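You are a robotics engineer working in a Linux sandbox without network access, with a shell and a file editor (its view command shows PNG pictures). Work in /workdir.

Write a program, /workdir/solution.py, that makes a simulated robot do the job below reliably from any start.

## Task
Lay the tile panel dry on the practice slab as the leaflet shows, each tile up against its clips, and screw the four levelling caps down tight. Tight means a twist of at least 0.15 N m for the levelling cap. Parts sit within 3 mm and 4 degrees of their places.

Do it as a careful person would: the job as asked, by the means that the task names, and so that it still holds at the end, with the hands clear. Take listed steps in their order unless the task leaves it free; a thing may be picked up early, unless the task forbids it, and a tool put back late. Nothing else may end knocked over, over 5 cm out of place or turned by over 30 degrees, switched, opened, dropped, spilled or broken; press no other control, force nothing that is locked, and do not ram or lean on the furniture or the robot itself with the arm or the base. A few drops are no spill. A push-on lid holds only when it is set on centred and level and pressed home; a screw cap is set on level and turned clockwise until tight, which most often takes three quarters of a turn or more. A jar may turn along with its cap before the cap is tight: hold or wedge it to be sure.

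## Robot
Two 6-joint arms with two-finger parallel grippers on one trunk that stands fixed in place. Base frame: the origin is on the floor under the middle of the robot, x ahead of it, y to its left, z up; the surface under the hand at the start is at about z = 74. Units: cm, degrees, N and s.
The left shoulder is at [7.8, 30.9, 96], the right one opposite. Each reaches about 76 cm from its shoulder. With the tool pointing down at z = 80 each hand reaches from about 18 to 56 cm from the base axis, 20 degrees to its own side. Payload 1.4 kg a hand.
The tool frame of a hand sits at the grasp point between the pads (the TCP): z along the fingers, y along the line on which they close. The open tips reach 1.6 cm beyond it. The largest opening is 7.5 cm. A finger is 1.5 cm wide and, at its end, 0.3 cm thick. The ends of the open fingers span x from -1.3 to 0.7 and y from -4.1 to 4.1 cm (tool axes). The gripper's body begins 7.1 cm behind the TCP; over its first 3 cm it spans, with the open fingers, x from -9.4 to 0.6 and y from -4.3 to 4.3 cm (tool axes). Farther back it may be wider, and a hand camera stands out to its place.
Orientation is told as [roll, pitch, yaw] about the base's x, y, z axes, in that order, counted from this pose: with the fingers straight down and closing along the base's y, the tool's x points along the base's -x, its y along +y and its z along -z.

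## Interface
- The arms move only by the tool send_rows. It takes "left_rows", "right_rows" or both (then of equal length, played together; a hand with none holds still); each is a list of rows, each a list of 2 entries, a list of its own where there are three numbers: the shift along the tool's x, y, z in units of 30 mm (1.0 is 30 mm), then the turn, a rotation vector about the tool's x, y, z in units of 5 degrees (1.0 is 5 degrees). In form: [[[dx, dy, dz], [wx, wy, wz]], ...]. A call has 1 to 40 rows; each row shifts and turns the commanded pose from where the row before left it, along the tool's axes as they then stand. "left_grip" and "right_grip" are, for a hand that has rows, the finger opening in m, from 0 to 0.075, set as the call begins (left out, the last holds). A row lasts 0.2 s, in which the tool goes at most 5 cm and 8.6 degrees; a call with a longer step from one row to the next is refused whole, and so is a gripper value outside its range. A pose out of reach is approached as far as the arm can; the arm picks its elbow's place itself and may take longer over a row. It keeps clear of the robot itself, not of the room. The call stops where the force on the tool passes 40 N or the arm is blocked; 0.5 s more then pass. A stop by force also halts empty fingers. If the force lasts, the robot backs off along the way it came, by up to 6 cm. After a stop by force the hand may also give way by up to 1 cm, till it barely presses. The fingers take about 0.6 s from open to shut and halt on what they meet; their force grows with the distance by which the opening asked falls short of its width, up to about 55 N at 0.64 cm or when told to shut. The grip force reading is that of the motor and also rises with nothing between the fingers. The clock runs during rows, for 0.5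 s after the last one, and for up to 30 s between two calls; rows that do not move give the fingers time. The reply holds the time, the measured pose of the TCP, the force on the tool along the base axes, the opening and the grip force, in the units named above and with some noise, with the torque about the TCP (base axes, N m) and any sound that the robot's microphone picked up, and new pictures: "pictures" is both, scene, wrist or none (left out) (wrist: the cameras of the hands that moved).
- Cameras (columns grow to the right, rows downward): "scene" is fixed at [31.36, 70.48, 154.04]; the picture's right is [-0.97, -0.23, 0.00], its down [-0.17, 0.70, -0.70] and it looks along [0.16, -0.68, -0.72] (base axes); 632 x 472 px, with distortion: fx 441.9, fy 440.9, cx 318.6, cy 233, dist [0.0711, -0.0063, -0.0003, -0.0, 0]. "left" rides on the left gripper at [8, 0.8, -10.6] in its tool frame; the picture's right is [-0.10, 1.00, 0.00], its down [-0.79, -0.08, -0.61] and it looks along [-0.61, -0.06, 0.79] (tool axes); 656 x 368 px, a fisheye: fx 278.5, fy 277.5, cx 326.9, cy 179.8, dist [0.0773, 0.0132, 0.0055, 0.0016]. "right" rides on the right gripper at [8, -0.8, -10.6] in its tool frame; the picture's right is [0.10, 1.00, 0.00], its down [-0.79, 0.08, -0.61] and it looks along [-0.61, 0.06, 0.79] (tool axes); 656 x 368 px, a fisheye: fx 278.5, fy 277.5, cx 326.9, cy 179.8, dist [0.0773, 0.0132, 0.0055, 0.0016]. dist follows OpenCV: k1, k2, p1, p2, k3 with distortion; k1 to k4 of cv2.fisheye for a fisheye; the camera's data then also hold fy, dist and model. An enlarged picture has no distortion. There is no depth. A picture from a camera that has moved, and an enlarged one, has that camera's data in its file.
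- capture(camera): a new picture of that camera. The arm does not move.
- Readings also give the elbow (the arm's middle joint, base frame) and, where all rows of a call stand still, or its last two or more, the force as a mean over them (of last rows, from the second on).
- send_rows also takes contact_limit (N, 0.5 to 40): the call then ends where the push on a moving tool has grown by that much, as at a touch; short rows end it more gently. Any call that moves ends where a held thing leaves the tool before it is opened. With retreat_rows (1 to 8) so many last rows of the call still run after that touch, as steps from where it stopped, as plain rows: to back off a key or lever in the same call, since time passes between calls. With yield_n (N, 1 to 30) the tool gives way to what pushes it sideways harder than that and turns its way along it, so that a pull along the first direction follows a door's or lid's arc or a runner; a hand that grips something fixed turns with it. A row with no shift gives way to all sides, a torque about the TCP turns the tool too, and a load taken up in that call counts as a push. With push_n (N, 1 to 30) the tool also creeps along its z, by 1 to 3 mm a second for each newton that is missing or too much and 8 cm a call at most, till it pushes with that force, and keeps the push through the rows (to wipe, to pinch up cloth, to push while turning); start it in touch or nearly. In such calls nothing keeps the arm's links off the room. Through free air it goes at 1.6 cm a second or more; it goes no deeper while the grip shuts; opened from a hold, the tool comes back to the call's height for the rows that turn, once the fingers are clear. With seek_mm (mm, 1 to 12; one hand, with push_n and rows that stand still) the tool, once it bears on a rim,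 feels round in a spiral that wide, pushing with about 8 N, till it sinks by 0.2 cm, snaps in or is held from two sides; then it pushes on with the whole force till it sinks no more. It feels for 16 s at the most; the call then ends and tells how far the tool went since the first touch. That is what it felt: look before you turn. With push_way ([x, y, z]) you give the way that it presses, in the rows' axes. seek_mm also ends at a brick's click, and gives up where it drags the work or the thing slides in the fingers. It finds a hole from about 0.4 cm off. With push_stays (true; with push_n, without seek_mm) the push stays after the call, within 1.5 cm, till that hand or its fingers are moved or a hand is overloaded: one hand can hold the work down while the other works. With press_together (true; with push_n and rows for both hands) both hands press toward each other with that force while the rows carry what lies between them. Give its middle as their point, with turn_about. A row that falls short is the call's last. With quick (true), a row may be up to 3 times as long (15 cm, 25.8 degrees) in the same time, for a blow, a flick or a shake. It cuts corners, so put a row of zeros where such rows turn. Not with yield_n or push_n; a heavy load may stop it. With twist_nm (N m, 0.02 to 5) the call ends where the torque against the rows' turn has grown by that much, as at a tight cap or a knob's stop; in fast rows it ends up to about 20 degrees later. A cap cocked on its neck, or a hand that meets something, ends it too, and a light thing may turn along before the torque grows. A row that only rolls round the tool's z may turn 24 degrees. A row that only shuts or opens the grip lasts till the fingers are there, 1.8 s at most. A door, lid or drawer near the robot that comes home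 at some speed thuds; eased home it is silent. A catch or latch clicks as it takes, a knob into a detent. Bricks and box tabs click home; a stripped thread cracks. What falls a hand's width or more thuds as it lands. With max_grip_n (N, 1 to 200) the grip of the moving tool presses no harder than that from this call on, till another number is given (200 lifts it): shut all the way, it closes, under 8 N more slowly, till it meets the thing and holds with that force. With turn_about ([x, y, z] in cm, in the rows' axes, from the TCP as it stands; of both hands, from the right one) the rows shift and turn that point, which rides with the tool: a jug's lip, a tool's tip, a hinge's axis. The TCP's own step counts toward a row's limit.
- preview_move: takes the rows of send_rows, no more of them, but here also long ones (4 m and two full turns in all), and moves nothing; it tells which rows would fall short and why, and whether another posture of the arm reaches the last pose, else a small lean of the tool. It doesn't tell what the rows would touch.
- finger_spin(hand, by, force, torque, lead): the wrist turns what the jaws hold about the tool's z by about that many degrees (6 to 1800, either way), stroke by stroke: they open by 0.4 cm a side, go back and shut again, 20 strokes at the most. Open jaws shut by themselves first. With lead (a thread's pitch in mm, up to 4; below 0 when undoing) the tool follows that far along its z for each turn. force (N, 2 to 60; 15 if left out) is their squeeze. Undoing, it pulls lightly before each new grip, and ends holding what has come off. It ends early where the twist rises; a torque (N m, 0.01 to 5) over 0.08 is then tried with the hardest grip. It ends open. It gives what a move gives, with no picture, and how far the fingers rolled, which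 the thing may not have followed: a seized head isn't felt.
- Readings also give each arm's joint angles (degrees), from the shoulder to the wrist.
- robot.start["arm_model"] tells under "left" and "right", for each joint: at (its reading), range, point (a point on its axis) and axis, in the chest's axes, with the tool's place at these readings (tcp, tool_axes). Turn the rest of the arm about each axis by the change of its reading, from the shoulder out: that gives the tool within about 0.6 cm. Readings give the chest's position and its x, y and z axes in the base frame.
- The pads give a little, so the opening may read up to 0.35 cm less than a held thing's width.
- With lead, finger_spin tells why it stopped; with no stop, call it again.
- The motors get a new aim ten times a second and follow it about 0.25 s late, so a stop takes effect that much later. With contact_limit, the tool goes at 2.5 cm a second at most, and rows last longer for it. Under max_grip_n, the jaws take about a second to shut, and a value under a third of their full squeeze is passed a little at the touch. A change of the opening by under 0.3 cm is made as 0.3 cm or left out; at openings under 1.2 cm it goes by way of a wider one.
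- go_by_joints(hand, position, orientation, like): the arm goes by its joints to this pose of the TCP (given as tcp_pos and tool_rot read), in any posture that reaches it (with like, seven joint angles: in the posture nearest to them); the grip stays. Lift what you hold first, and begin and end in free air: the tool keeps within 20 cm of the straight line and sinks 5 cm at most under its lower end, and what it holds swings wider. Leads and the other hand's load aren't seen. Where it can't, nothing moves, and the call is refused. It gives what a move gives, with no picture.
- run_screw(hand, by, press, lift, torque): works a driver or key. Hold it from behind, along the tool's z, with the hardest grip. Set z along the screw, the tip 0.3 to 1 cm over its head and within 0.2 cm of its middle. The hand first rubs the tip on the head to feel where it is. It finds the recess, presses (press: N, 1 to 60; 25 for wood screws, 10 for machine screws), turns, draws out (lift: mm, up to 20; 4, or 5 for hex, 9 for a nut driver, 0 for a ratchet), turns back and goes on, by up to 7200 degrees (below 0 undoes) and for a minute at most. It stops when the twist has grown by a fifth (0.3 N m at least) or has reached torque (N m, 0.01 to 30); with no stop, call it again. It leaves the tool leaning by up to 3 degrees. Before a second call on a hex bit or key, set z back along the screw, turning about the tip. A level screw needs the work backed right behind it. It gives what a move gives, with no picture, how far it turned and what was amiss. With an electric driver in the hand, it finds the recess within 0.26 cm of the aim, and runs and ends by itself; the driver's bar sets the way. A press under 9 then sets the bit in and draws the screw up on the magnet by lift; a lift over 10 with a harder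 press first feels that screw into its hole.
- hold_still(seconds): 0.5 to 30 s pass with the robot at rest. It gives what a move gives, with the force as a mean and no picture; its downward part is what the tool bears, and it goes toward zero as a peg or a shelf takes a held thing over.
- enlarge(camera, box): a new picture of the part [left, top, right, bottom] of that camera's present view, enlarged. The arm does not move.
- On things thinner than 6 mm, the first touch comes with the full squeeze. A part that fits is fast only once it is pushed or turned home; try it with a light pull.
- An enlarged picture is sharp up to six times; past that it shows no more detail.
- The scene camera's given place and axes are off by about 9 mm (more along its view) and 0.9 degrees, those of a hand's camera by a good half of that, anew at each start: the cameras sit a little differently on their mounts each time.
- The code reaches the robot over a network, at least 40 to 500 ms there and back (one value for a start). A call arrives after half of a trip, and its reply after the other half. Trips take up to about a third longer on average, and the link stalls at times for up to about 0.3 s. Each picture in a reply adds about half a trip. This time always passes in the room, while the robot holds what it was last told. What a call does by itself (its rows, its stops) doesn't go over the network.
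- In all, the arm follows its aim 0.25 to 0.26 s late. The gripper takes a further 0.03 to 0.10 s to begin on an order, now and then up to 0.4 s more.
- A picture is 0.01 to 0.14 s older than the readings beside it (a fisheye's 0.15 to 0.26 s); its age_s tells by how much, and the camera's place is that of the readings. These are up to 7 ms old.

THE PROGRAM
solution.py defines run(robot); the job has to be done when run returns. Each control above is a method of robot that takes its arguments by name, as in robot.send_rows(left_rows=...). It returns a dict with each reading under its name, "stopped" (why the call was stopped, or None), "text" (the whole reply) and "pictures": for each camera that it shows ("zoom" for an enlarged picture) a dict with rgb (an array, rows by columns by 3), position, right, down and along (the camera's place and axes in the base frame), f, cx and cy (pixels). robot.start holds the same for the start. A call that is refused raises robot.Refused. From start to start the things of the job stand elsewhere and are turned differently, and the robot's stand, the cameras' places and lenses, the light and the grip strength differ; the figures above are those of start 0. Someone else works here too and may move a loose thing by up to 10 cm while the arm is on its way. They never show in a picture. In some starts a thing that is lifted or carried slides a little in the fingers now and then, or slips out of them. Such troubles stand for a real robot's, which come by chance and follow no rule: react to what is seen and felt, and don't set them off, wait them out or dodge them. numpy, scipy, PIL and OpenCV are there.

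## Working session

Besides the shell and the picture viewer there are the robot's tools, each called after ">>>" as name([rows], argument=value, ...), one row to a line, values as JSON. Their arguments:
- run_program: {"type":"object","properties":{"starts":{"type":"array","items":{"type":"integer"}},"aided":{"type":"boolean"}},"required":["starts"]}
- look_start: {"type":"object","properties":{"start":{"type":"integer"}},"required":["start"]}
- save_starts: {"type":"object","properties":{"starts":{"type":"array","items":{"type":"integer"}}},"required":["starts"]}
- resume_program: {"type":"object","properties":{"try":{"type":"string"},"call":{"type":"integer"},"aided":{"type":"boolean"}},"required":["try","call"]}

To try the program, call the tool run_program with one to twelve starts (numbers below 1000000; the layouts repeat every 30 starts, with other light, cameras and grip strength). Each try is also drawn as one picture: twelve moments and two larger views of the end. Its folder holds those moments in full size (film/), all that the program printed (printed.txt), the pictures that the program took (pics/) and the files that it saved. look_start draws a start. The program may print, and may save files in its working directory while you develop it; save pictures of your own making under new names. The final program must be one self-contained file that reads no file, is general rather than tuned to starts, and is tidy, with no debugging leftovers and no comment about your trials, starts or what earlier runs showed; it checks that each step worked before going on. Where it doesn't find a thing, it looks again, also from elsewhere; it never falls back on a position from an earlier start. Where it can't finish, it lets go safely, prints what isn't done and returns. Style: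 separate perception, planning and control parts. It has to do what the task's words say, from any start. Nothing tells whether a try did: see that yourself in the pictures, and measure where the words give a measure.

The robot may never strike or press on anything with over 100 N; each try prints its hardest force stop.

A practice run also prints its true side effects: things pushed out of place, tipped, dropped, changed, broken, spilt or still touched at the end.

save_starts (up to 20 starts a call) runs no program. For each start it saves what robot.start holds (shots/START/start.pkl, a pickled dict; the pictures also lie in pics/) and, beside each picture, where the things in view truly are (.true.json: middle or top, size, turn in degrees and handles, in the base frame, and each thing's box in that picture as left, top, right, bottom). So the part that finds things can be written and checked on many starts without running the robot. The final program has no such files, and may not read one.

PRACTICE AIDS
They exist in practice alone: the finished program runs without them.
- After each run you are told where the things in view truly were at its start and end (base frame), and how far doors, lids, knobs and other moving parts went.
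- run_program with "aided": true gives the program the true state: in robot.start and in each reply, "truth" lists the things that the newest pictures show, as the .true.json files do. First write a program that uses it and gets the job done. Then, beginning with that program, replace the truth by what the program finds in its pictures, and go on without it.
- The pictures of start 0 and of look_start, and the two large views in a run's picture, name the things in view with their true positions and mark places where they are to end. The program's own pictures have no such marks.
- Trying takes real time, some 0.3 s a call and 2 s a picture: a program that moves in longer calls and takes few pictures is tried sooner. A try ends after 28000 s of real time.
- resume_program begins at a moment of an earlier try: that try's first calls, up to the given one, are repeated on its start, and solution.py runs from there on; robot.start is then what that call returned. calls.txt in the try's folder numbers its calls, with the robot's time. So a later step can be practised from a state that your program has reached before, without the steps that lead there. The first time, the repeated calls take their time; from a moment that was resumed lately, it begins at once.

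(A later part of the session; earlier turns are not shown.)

```bash
cd /workdir/dev; cat src/*.py | grep -v '# DEV$' > /tmp/final.py; wc /tmp/final.py; sed -n 1,660p /tmp/final.py
```

```text
  2791  16949 139952 /tmp/final.py
"""Lays a dry tile panel on the practice slab and screws its levelling caps tight."""

import contextlib
import functools
import itertools
import math
from dataclasses import dataclass

import cv2
import numpy as np
from scipy import linalg, ndimage
from scipy.spatial import ConvexHull
from scipy.spatial.transform import Rotation


# =============================================================================
# Geometry: poses are 4 x 4 matrices, lengths are in cm, angles in degrees
# =============================================================================

X_AXIS, Y_AXIS, UP = np.eye(3)
FINGERS_DOWN = np.diag([-1.0, 1.0, -1.0])


def unit(v):
    v = np.asarray(v, float)
    return v / np.maximum(np.linalg.norm(v, axis=-1, keepdims=True), 1e-12)


def norm(v):
    return float(np.linalg.norm(v))


def columns(rows):
    return tuple(np.array(column) for column in zip(*rows))


def lowest_at(values):
    """The index of the least value of an array."""
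    return np.unravel_index(values.argmin(), values.shape)


def turn(vector):
    """Rotation matrix of a rotation vector."""
    return cv2.Rodrigues(np.radians(np.asarray(vector, float)))[0]


def turn_vector(rotation):
    return np.degrees(Rotation.from_matrix(rotation).as_rotvec())


def turn_between(a, b):
    """The shortest rotation vector that takes direction a to direction b."""
    axis = np.cross(a, b)
    return unit(axis) * math.degrees(math.atan2(norm(axis), np.dot(a, b)))


def pose(position=(0, 0, 0), rotation=None):
    result = np.eye(4)
    result[:3, 3] = position
    if rotation is not None:
        result[:3, :3] = rotation
    return result


def flat_pose(position, yaw=0.0):
    return pose(position, turn(UP * yaw))


def inverse(p):
    return pose(-p[:3, :3].T @ p[:3, 3], p[:3, :3].T)


def apply(p, points):
    return np.asarray(points, float) @ p[:3, :3].T + p[:3, 3]


def shifted(poses, shift):
    result = np.array(poses)
    result[..., :3, 3] += shift
    return result


def turned_about(p, vector, centre):
    rotation = turn(vector)
    return pose(centre + rotation @ (p[:3, 3] - centre), rotation @ p[:3, :3])


def moved(p, twist):
    """The pose shifted by twist[:3] and turned about its origin by twist[3:], in outer axes."""
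    return pose(p[:3, 3] + twist[:3], turn(twist[3:]) @ p[:3, :3])


def twist_between(a, b):
    """The twist that moves pose a to pose b."""
    return np.concatenate([b[:3, 3] - a[:3, 3], turn_vector(b[:3, :3] @ a[:3, :3].T)])


def yaw_of(p):
    return math.degrees(math.atan2(p[1, 0], p[0, 0]))


def lean_of(p):
    return math.degrees(math.acos(min(1.0, max(-1.0, p[2, 2]))))


def wrap(angle, period=360.0):
    return (angle + period / 2) % period - period / 2


def tool_rotation(yaw, tilt=0.0, roll=0.0):
    """Fingers down, tilted forward about their closing line, rolled sideways, then yawed."""
    return turn(UP * yaw) @ turn(X_AXIS * roll) @ turn(Y_AXIS * -tilt) @ FINGERS_DOWN


def spread_of(shifts, turns, axes=np.eye(3)):
    """Covariance of a twist, from its standard deviations along the given axes."""
    sigmas = np.concatenate([np.broadcast_to(shifts, 3), np.broadcast_to(turns, 3)])
    root = np.kron(np.eye(2), axes) * sigmas
    return root @ root.T


def spread_at(spread, lever):
    """A twist's spread, told for a point that lies at a lever's end."""
    carry = np.eye(6)
    carry[:3, 3:] = np.radians(np.cross(np.eye(3), lever).T)
    return carry @ spread @ carry.T


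def derivative(function, x, step=1e-3):
    """Jacobian, as twists, of a function that gives a pose."""
    at_x = function(x)
    return np.stack([twist_between(at_x, function(x + step * e)) for e in np.eye(len(x))], 1) / step


class Solid:
    """A convex solid: its corners, its face planes and the edges between its faces."""

    def __init__(self, corners):
        self.corners = np.asarray(corners, float)
        hull = ConvexHull(self.corners)
        self.planes = np.unique(hull.equations.round(6), axis=0)
        self.triangles = list(zip(self.corners[hull.simplices], hull.equations[:, :3]))
        self.edges = []
        for i, neighbours in enumerate(hull.neighbors):
            for k, j in enumerate(neighbours):
                one, other = hull.equations[i, :3], hull.equations[j, :3]
                if i < j and one @ other < 0.9995:
                    a, b = self.corners[np.delete(hull.simplices[i], k)]
                    self.edges.append((a, b, one, other))

    def crossed(self, start, ends, margin=0.0):
        """Which straight stretches from one start pass through the solid, grown by the margin."""
        at_start = self.planes[:, :3] @ start + self.planes[:, 3] - margin
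        change = (ends - start) @ self.planes[:, :3].T
        change[np.abs(change) < 1e-9] = 1e-9
        share = -at_start / change
        enter = np.where(change < 0, share, 0.0).max(axis=-1)
        leave = np.where(change > 0, share, 1.0).min(axis=-1)
        return np.maximum(enter, 0.0) < np.minimum(leave, 1.0)

    def distance(self, points):
        """How far points lie outside the solid, along its face normals."""
        return (points @ self.planes[:, :3].T + self.planes[:, 3]).max(axis=-1)


def oblong(half_x, half_y, z, centre=(0.0, 0.0)):
    return [(centre[0] + i * half_x, centre[1] + j * half_y, z)
            for i, j in ((-1, -1), (1, -1), (1, 1), (-1, 1))]


def block(half_x, half_y, low, high, centre=(0.0, 0.0)):
    return Solid(oblong(half_x, half_y, low, centre) + oblong(half_x, half_y, high, centre))


def ring(radius, z, count=24):
    angles = np.arange(count) * 2 * np.pi / count
    return [(radius * np.cos(a), radius * np.sin(a), z) for a in angles]


class Shape:
    """A thing as convex solids, with points along the edges by which pictures show it.

    Each point has the direction of its edge and the normals of the two faces that meet there.
    Where lines are given, each by its ends and its outward direction, they stand for the edges.
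    Marks are edges within the outline, such as the rim of a hole, each with the number of its solid.
    """

    def __init__(self, solids, spacing, lines=(), marks=(), most_points=100):
        self.solids = solids
        self.corners = np.concatenate([solid.corners for solid in solids])
        self.centre = (self.corners.min(axis=0) + self.corners.max(axis=0)) / 2
        self.radius = np.linalg.norm(self.corners - self.centre, axis=1).max()
        edges = ([(a, b, outward, outward, -1) for a, b, outward in lines]
                 or [edge + (i,) for i, solid in enumerate(solids) for edge in solid.edges])
        rows = []
        for marked, (a, b, one, other, owner) in [(False, edge) for edge in edges] + [(True, mark) for mark in marks]:
            count = min(max(1, round(norm(b - a) / spacing)), most_points)
            for share in (np.arange(count) + 0.5) / count:
                rows.append((a + share * (b - a), unit(b - a), one, other, owner, marked))
        self.points, self.along, self.one, self.other, self.owner, self.marked = columns(rows)

    def skin(self):
        """Points strewn over the surface, and its normals there."""
        triangles, normals = columns(pair for solid in self.solids for pair in solid.triangles)
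        areas = np.linalg.norm(np.cross(triangles[:, 1] - triangles[:, 0], triangles[:, 2] - triangles[:, 0]), axis=1)
        random = np.random.default_rng(0)
        chosen = random.choice(len(areas), 300, p=areas / areas.sum())
        points = np.einsum("ni,nij->nj", random.dirichlet((1, 1, 1), len(chosen)), triangles[chosen])
        outside = self.distance(points + 0.05 * normals[chosen]) > 0
        return points[outside], normals[chosen][outside]

    def distance(self, points):
        return np.min([solid.distance(points) for solid in self.solids], axis=0)

    def hides(self, eye, points, margin):
        return np.any([solid.crossed(eye, points, margin) for solid in self.solids], axis=0)


# =============================================================================
# The things of the job. The work frame lies on the middle of the slab's top, with x across the
# slab away from the robot and y along it. A part's frame lies in the middle of its underside.
# =============================================================================

SLAB_HALF = (11.54, 17.555)
TABLE_Z, BOARD_Z = -2.2, -1.0
SLAB_Z_IN_BASE, BACK_OF_BENCH = 76.2, 15.5
ROW_PITCH, TILE_PITCH = 5.36, 10.36
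POCKET_HALF, POCKET_DEPTH = (1.553, 1.849), 0.2
GROOVE_HALF, GROOVE_DEPTH, GROOVE_Y = (7.925, 0.534), 0.3, 15.996
POCKETS = [(i * ROW_PITCH / 2, j * TILE_PITCH / 2) for i in (1, -1) for j in (1, -1)]
GROOVES = [(0.0, GROOVE_Y), (0.0, -GROOVE_Y)]
TILE_THICKNESS, STRAP_TOP, CAP_HEIGHT = 1.0, 3.12, 3.4
THREAD_LENGTH, THREAD_PITCH = 1.25, 0.3


def over_slab(points, margin=0.0):
    return (np.abs(points[..., :2]) < np.add(SLAB_HALF, margin)).all(axis=-1)


def rim(centre, half, around_hollow):
    """The four lines round an oblong on the slab's top, each with the direction off that top."""
    corners = np.array(oblong(*half, 0.0, centre))
    sides = zip(corners, np.roll(corners, -1, axis=0))
    return [(a, b, unit(np.cross(UP, b - a)) * (1 if around_hollow else -1)) for a, b in sides]


def slab_shape():
    lines = rim((0.0, 0.0), SLAB_HALF, False)
    lines += [line for centre in POCKETS for line in rim(centre, POCKET_HALF, True)]
    lines += [line for centre in GROOVES for line in rim(centre, GROOVE_HALF, True)]
    return Shape([block(*SLAB_HALF, TABLE_Z, 0.0)], 0.5, lines)


def clip_shape():
    strap = Solid(oblong(0.145, 0.73, 0.19) + oblong(0.145, 0.73, 2.86) + oblong(0.04, 0.52, STRAP_TOP))
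    rib = Solid(oblong(1.31, 0.14, 0.19) + oblong(1.31, 0.14, 0.62) + oblong(1.31, 0.02, 0.8))
    return Shape([block(1.5, 1.8, 0.0, 0.17), strap, rib], 0.3)


def loop(corners, facing, outward, solid):
    """Marks round a face; the faces next to it look outward, or inward round a hole."""
    corners = np.array(corners)
    return [(a, b, facing, unit(unit(np.cross(b - a, UP)) * outward + facing * (outward < 0)), solid)
            for a, b in zip(corners, np.roll(corners, -1, axis=0))]


def cap_shape():
    flange = Solid(ring(1.88, 0.0) + ring(1.88, 0.49) + ring(1.31, 1.08))
    body = Solid(ring(1.32, 1.08) + ring(1.32, CAP_HEIGHT))
    marks = (loop(ring(0.77, CAP_HEIGHT, 12), UP, -1, 1) + loop(ring(0.8, 0.35, 12), -UP, -1, 0)
             + loop(ring(1.88, 0.49), UP, 1, 0))
    return Shape([flange, body], 0.4, marks=marks)


def tile_shape():
    solid = Solid(oblong(2.37, 4.87, 0.0) + oblong(2.5, 5.0, 0.13) + oblong(2.5, 5.0, 0.92) + oblong(2.42, 4.92, 1.0))
    return Shape([solid], 0.5, marks=loop(oblong(2.47, 4.97, 0.97), UP, 1, 0))


def trim_shape():
    solid = Solid(oblong(7.765, 0.415, 0.0) + oblong(7.85, 0.5, 0.085) + oblong(7.85, 0.5, 1.25) + oblong(7.85, 0.45, 1.3))
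    return Shape([solid], 0.17, most_points=32)


@dataclass(eq=False)
class Kind:
    """A kind of thing. Its colours are blobs in the space of log(r/g), log(b/g) and the log of
    the brightness, all against the slab's grey: each is a middle and three widths.
    growth tells by how many pixels its outline usually looks too wide."""
    name: str
    sort: str
    shape: Shape
    colours: list
    growth: float = 0.0

    def glare(self):
        """The blobs on the way from its colour to white, where a face mirrors a light."""
        middle = np.array(self.colours[0][0])
        widths = (0.045, 0.06, 0.2) + np.abs(middle) * (0.08, 0.08, 0.0)
        return [(middle + share * ((0.0, 0.0, 0.2) - middle), widths) for share in (0.25, 0.5, 0.75, 1.0)]


TILE_SHAPE = tile_shape()
SLAB = Kind("slab", "slab", slab_shape(), [((0, 0, -0.1), (0.12, 0.12, 0.45))])
WHITE = Kind("white tile", "tile", TILE_SHAPE, [((0.0, 0.015, 0.13), (0.04, 0.07, 0.15)),
                                                ((0.07, -0.1, -0.35), (0.035, 0.05, 0.2))])
GREEN = Kind("green tile", "tile", TILE_SHAPE, [((-0.33, -0.12, -0.7), (0.08, 0.06, 0.35)),
                                                ((-0.16, -0.05, -0.25), (0.04, 0.04, 0.15))], -0.8)
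BLACK = Kind("black tile", "tile", TILE_SHAPE, [((0.01, 0.01, -0.85), (0.035, 0.05, 0.25))], -0.35)
TRIM = Kind("edge trim", "trim", trim_shape(),
            [((0.2, -0.6, -0.35), (0.04, 0.07, 0.3)), ((0.38, -0.9, -0.8), (0.06, 0.15, 0.3))])
CLIP = Kind("levelling clip", "clip", clip_shape(), [((0.24, -1.55, -0.55), (0.06, 0.3, 0.4)),
                                                    ((0.1, -0.95, -0.15), (0.05, 0.15, 0.25))])
CAP = Kind("levelling cap", "cap", cap_shape(), [((1.1, -0.17, -0.95), (0.17, 0.13, 0.4)),
                                                ((1.0, -0.1, -1.9), (0.17, 0.13, 0.3))])
STOCK = {CLIP: 4, CAP: 4, GREEN: 4, WHITE: 4, BLACK: 1, TRIM: 2}


@dataclass(eq=False)
class Part:
    kind: Kind
    pose: np.ndarray
    spread: np.ndarray = None
    credit: float = 0.0
    placed: bool = False

    @property
    def centre(self):
        return apply(self.pose, self.kind.shape.centre)

    def distance(self, points):
        return self.kind.shape.distance(apply(inverse(self.pose), points))


# A finger in the tool frame, with y counted outward from its pad. Its sections, from the tip on,
# are z, least x, greatest x and thickness; its outline is the one that the hand's camera sees.
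FINGER_TIP = 1.46
FINGER_SECTIONS = [(FINGER_TIP, -0.6, 0.6, 0.28), (-1.4, -3.1, 0.6, 0.76), (-4.0, -6.0, 0.6, 1.9),
                   (-4.7, -9.4, 0.6, 2.2), (-6.6, -9.4, 0.6, 2.5)]
FINGER_OUTLINE = [(-3.98, 0.148, -2.53), (-1.86, 0.004, -0.15), (-0.557, 0.0, 1.297), (-0.228, 0.003, 1.336),
                  (0.488, 0.006, 1.342), (0.598, 0.234, 1.339), (0.567, 0.311, 1.155), (0.581, 0.759, -1.403),
                  (0.603, 1.46, -3.12)]
WIDEST_OPENING = 7.5


@functools.lru_cache(maxsize=64)
def hand_shape(opening):
    """The gripper with its fingers that far open, in the tool frame."""
    def corners(side, z, least, greatest, thickness):
        return [(x, side * (opening / 2 + y), z) for x in (least, greatest) for y in (0, thickness)]

    fingers = [Solid(corners(side, *a) + corners(side, *b))
               for side in (1, -1) for a, b in zip(FINGER_SECTIONS, FINGER_SECTIONS[1:])]
    return Shape(fingers + [block(5.1, 4.3, -10.1, -6.1, (-4.4, 0.0))], 0.4)


def open_fingers(opening):
    lines = []
    for side in (1, -1):
        points = (np.array(FINGER_OUTLINE) + Y_AXIS * opening / 2) * (1, side, 1)
        outward = [-side * Y_AXIS] * 4 + [UP] + [side * Y_AXIS] * 3
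        lines += zip(points, points[1:], outward)
    shape = Shape([block(2.0, opening / 2, -3.0, 1.4)], 0.15, lines)
    return Kind("fingers", "hand", shape, [((0, 0, -1.5), (0.2, 0.2, 0.5))])


# =============================================================================
# Perception: pictures, and fitting the edges of a known shape to them
# =============================================================================

GLARE_WEIGHT = 0.5


def colour_space(colours):
    red, green, blue = np.moveaxis(np.maximum(colours, 0) + 0.04, -1, 0)
    return np.stack([np.log(red / green), np.log(blue / green), np.log((red + green + blue) / 3)], -1)


def likeness(blobs, colours):
    """From 0 to 1, how near the colours are to any of some blobs."""
    features = colour_space(colours)
    apart = np.min([(((features - np.float32(middle)) / np.float32(widths)) ** 2).sum(axis=-1)
                    for middle, widths in blobs], axis=0)
    return 1 / (1 + (apart / 6) ** 2)


class View:
    """One picture with its lens; its colours are given against the slab's grey."""

    def __init__(self, picture, grey):
        self.image = cv2.GaussianBlur(np.float32(picture["rgb"] / grey), (0, 0), 0.6)
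        self.size = np.array(self.image.shape[1::-1])
        self.focal = np.array([picture["f"], picture.get("fy", picture["f"])])
        self.centre = np.array([picture["cx"], picture["cy"]])
        self.bend = np.asarray(picture["dist"], float) if picture.get("model") == "fisheye" else None

    def project(self, points):
        """Pixels of points given in the camera's frame."""
        if self.bend is None:
            return points[..., :2] / np.maximum(points[..., 2:], 1e-3) * self.focal + self.centre
        aside = np.hypot(points[..., 0], points[..., 1])
        angle = np.arctan2(aside, points[..., 2])
        bent = angle * np.polyval([*self.bend[::-1], 1.0], angle * angle)
        return points[..., :2] * (bent / np.maximum(aside, 1e-9))[..., None] * self.focal + self.centre

    def rays(self, pixels):
        """Directions, in the camera's frame, in which the pixels look."""
        flat = (np.asarray(pixels, float) - self.centre) / self.focal
        if self.bend is None:
            return unit(np.concatenate([flat, np.ones_like(flat[..., :1])], -1))
        bent = angle = np.linalg.norm(flat, axis=-1, keepdims=True)
        for _ in range(8):
            angle = (angle + bent / np.polyval([*self.bend[::-1], 1.0], angle * angle)) / 2
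        return np.concatenate([unit(flat) * np.sin(angle), np.cos(angle)], -1)

    def shows(self, points, border=4):
        pixels = self.project(points)
        inside = ((pixels > border) & (pixels < self.size - 1 - border)).all(axis=-1)
        return inside & (unit(points)[..., 2] > 0.42)

    def colours(self, pixels):
        """Colours at a grid of pixels."""
        return cv2.remap(self.image, np.float32(pixels), None, cv2.INTER_LINEAR,
                         borderMode=cv2.BORDER_REPLICATE)


@dataclass
class Look:
    """The pictures taken from one place: a wide one first, then enlarged ones."""
    views: list
    eye: np.ndarray
    tool: np.ndarray
    opening: float
    anchored: bool = False

    def in_camera(self, points):
        return apply(inverse(self.eye), points)

    def behind_hand(self, points, margin):
        to_tool = inverse(self.tool)
        hand = hand_shape(round(self.opening, 1))
        return hand.hides(apply(to_tool, self.eye[:3, 3]), apply(to_tool, points), margin)

    def hidden(self, points, others):
        """Which points lie behind the hand or the other parts, or too close to them to tell."""
        result = self.behind_hand(points, 0.12)
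        eye = self.eye[:3, 3]
        sight = unit(points - eye)
        for part in others:
            shape, to_part = part.kind.shape, inverse(part.pose)
            centre = apply(part.pose, shape.centre) - eye
            near = centre @ centre - (sight @ centre) ** 2 < (shape.radius + 0.3) ** 2
            if near.any():
                result[near] |= shape.hides(apply(to_part, eye), apply(to_part, points[near]), 0.1)
        return result

    def sees(self, points):
        return self.views[0].shows(self.in_camera(points)) & ~self.behind_hand(points, 0.2)


def visible_edges(shape, placed, look, others):
    """The edge points of a shape that the camera should see, and which of them are its outline.

    Also gives the share of the outline that nothing else hides."""
    eye = apply(inverse(placed), look.eye[:3, 3])
    sight = unit(eye - shape.points)
    one, other = (sight * shape.one).sum(axis=1), (sight * shape.other).sum(axis=1)
    outline = ((one > 0) != (other > 0)) & ~shape.marked | (shape.owner < 0)
    crease = (np.minimum(one, other) > 0.15) & (((shape.one * shape.other).sum(axis=1) < 0.6) | shape.marked)
    index = np.flatnonzero(outline | crease)
    for i, solid in enumerate(shape.solids if len(shape.solids) > 1 else ()):
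        foreign = shape.owner[index] != i
        index = index[~(foreign & solid.crossed(eye, shape.points[index], 0.01))]
        beyond = shape.points[index] - 2 * shape.radius * sight[index]
        outline[index] &= ~((shape.owner[index] != i) & solid.crossed(eye, beyond))
    whole = max(1, outline[index].sum())
    if others is not None:
        index = index[~look.hidden(apply(placed, shape.points[index]), others)]
    return index, outline[index], whole


class Trace:
    """The edge points of a placed shape in one view, and what the picture holds across them.

    slope tells how many pixels each point moves outward for a twist of the shape; strength tells,
    for each point and each of the offsets, how much it looks like the shape's edge there.
    Points that a sharper view shows are left out. Where a part is sunk in the slab, its outline is the slab's rim.
    """

    def __init__(self, kind, placed, look, view, visible, reach, sharper=()):
        shape, (index, outline, _) = kind.shape, visible
        points = apply(placed, shape.points[index])
        shown = view.shows(look.in_camera(points))
        for other in sharper:
            shown &= ~other.shows(look.in_camera(points))
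        self.index, self.outline, points = index[shown], outline[shown], points[shown]
        self.count = len(self.index)
        if self.count == 0:
            return
        sunk = (points[:, 2] < 0) & over_slab(points) & (kind in (TRIM, CLIP))
        points[sunk, 2] = 0.0
        seen = look.in_camera(points)
        self.pixels = view.project(seen)
        flow = np.stack([view.project(seen + 1e-3 * axis) - self.pixels for axis in look.eye[:3, :3]], -1) / 1e-3
        along = unit(np.einsum("nij,nj->ni", flow, shape.along[self.index] @ placed[:3, :3].T))
        across = np.stack([-along[:, 1], along[:, 0]], 1)
        gain = np.einsum("ni,nij->nj", across, flow)
        outward = (shape.one + shape.other)[self.index] @ placed[:3, :3].T
        sign = np.where((gain * outward).sum(axis=1) < 0, -1.0, 1.0)[:, None]
        self.across, self.gain = across * sign, gain * sign
        free = self.gain - np.outer(self.gain[:, 2] * sunk, UP)
        self.slope = np.concatenate([free, np.radians(np.cross(points - placed[:3, 3], free))], 1)
        self.step = 0.5 if reach <= 4 else 1.0
        self._read(kind, view, along, reach)

    def _read(self, kind, view, along, reach):
        near, far = round(1 / self.step), round(2 / self.step)
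        count = math.ceil(reach / self.step) + far
        offsets = np.arange(-count, count + 1) * self.step
        line = self.pixels[:, None] + self.across[:, None] * offsets[:, None]
        profile = sum(view.colours(line + k * along[:, None]) for k in (-1, 0, 1)) / 3
        self.offsets = offsets[far:-far]
        inner, outer = profile[:, far - near:-far - near], profile[:, far + near:near - far]
        self.contrast = np.linalg.norm(inner - outer, axis=-1)
        relative = self.contrast / (np.linalg.norm(inner + outer, axis=-1) / 2 + 0.25)
        alike = likeness(kind.colours, profile)
        inside, outside = alike[:, :-2 * far], alike[:, 2 * far:]
        if kind.sort == "slab":
            plausible = inside * ((inner - outer).sum(axis=-1) > 0)
        else:
            inside = np.maximum(inside, GLARE_WEIGHT * likeness(kind.glare, profile[:, :-2 * far]))
            plausible = np.where(self.outline[:, None], (0.15 + 0.85 * inside) * (1 - 0.7 * outside),
                                 0.5 * np.minimum(inside, outside))
        self.strength = plausible * relative ** 2 / (relative ** 2 + 0.07 ** 2)

    def matches(self, expected, tolerance):
        """For each point the offset and the strength of the best edge near where it is expected."""
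        before, at, after = self.contrast[:, :-2], self.contrast[:, 1:-1], self.contrast[:, 2:]
        strength = self.strength[:, 1:-1] * (at >= before) * (at > after)
        nearness = np.exp(-0.5 * ((self.offsets[1:-1] - expected[:, None]) / tolerance) ** 2)
        best = np.arange(self.count), np.argmax(strength * nearness * np.sqrt(at), axis=1)
        bend = np.minimum(before[best] - 2 * at[best] + after[best], -1e-6)
        between = np.clip(0.5 * (before[best] - after[best]) / bend, -0.5, 0.5)
        return self.offsets[1:-1][best[1]] + between * self.step, strength[best]


@dataclass
class Fit:
    """agreement: the share of the visible outline that the picture bears out;
    seen: the share of the whole outline that is visible."""
    pose: np.ndarray
    spread: np.ndarray
    agreement: float
    seen: float

    def holds(self, agreement=0.6, seen=0.25):
        return self.agreement >= agreement and self.seen >= seen


def search_twist(trace, spread, offset, information, doubt):
    """The twist that brings most edge points onto edges.

    Twists are drawn from the spread; the best of them are pulled in on ever sharper edges."""
    rows = np.arange(0, trace.count, 1 + trace.count // 160)
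    slope = trace.slope[rows]
    twists = np.random.default_rng(0).standard_normal((1200, 6)) @ np.linalg.cholesky(spread).T
    twists[0] = 0

    def read(table):
        cells = np.rint((twists @ slope.T - trace.offsets[0]) / trace.step).astype(int) + 1
        return np.pad(table, ((0, 0), (1, 1)))[np.arange(len(rows)), cells.clip(0, table.shape[1] + 1)]

    def ranked(support):
        penalty = 0.003 * (((twists + offset) @ information) * (twists + offset)).sum(axis=1)
        return twists[np.argsort(penalty - read(support).mean(axis=1))]

    for blur, kept in zip(np.geomspace(max(doubt / 3, 1.2), 0.8, 4), (40, 24, 12, 6)):
        apart = trace.offsets[:, None] - trace.offsets
        bell = np.exp(-0.5 * (apart / blur) ** 2) * trace.step
        mass = trace.strength[rows] @ bell
        pull = trace.strength[rows] @ (bell * apart) / (mass + 1e-3)
        support = np.tanh(mass / 2)
        twists = ranked(support)[:kept]
        for _ in range(3):
            weighted = slope.T * read(support)[:, None] / (4 * blur ** 2)
            push = np.einsum("kin,kn->ki", weighted, read(pull)) * 1.4 - (twists + offset) @ information
            twists = twists + np.linalg.solve(weighted @ slope + information, push[..., None])[..., 0]
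    return ranked(support)[0]


def refine_twist(kind, traces, offset, information, tolerance):
    """The twist that fits the nearest edges best, with its spread and the share of edges that bear it out.

    Blur and rounded edges make an outline look a little wider or narrower; that is fitted too."""
    outline = np.concatenate([trace.outline for trace in traces])
    pixels_per_cm = np.concatenate([np.linalg.norm(trace.gain, axis=1) for trace in traces])
    slope = np.c_[np.concatenate([trace.slope for trace in traces]), outline * np.hypot(0.3, 0.012 * pixels_per_cm)]
    noise = np.hypot(0.35, 0.015 * pixels_per_cm)
    found = [trace.matches(np.zeros(trace.count), tolerance * 1.5) for trace in traces]
    offsets, strength = (np.concatenate(column) for column in zip(*found))
    prior, usual = linalg.block_diag(information, 1.0), np.r_[-offset, kind.growth / 0.33]
    twist = np.r_[np.zeros(6), usual[6]]
    for _ in range(5):
        misfit = (offsets - slope @ twist) / (noise * tolerance)
        weights = strength / (1 + misfit ** 2) ** 2 / noise ** 2 / 3
        total = prior + slope.T @ (slope * weights[:, None])
        twist = np.linalg.solve(total, slope.T @ (weights * offsets) + prior @ usual)
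    support = (np.abs(offsets - slope @ twist) < 2.2 * noise) & (strength > 0.12)
    weights = np.where(outline, 1.0, min(0.3, 0.2 * outline.sum() / max(1, (~outline).sum())))
    return twist[:6], np.linalg.inv(total)[:6, :6], float(support @ weights / max(weights.sum(), 1))


def fit_shape(kind, guess, spread, look, others=(), scope=1.0):
    """Fits a kind's shape to the pictures, from a guess at its pose with that spread.

    others are the parts that may hide it; with None, not even the hand can.
    scope is the share of the spread that is searched for the best edges."""
    information, placed = np.linalg.inv(spread), guess

    def traces(views, reach):
        visible = visible_edges(kind.shape, placed, look, others)
        found = [Trace(kind, placed, look, view, visible, reach, views[i + 1:]) for i, view in enumerate(views)]
        return [trace for trace in found if trace.count], visible[2]

    def searched(view, doubted):
        for trace in traces([view], 1)[0]:
            doubt = np.sqrt(np.einsum("ni,ij,nj->n", trace.slope, doubted, trace.slope).mean())
            if doubt > 0.8 and trace.count >= 8:
                trace = traces([view], min(3 * doubt + 2, 40))[0][0]
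                return moved(placed, search_twist(trace, doubted, twist_between(guess, placed), information, doubt))
        return placed

    for scale in (scope, 0.35 * scope):
        placed = searched(look.views[0], spread * scale ** 2)
    for views in [look.views[:1]] + [look.views] * (len(look.views) > 1):
        for tolerance in (3.0, 1.8, 1.5):
            found, whole = traces(views, min(4, 2 * tolerance))
            if sum(trace.count for trace in found) < 8:
                return Fit(guess, spread, 0.0, 0.0)
            twist, narrowed, agreement = refine_twist(kind, found, twist_between(guess, placed), information, tolerance)
            placed = moved(placed, twist)
        if len(views) < len(look.views):
            placed = searched(look.views[-1], np.linalg.inv(information + np.linalg.inv(narrowed) / 6))
    return Fit(placed, narrowed, agreement, sum(trace.outline.sum() for trace in found) / whole)


# =============================================================================
# Perception: where an arm really is, learnt from its pictures of the slab and of its own fingers
# =============================================================================

UPPER_ARM, FOREARM, ELBOW_BEND = 26.4, math.hypot(6.0, 24.5), math.degrees(math.atan2(6.0, 24.5))
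SHOULDER_OFFSET, WRIST_LINK, TOOL_OFFSET = 2.0, 7.4, np.array([4.4, 0.0, 16.63])
LOWEST_JOINTS = np.array([-148.0, -88.0, 31.0, -88.0, 2.0, -118.0])
HIGHEST_JOINTS = np.array([72.0, 118.0, 175.0, 88.0, 178.0, 118.0])


class Linkage:
    """An arm's joints as its motors tell them, in the robot's base frame.
```

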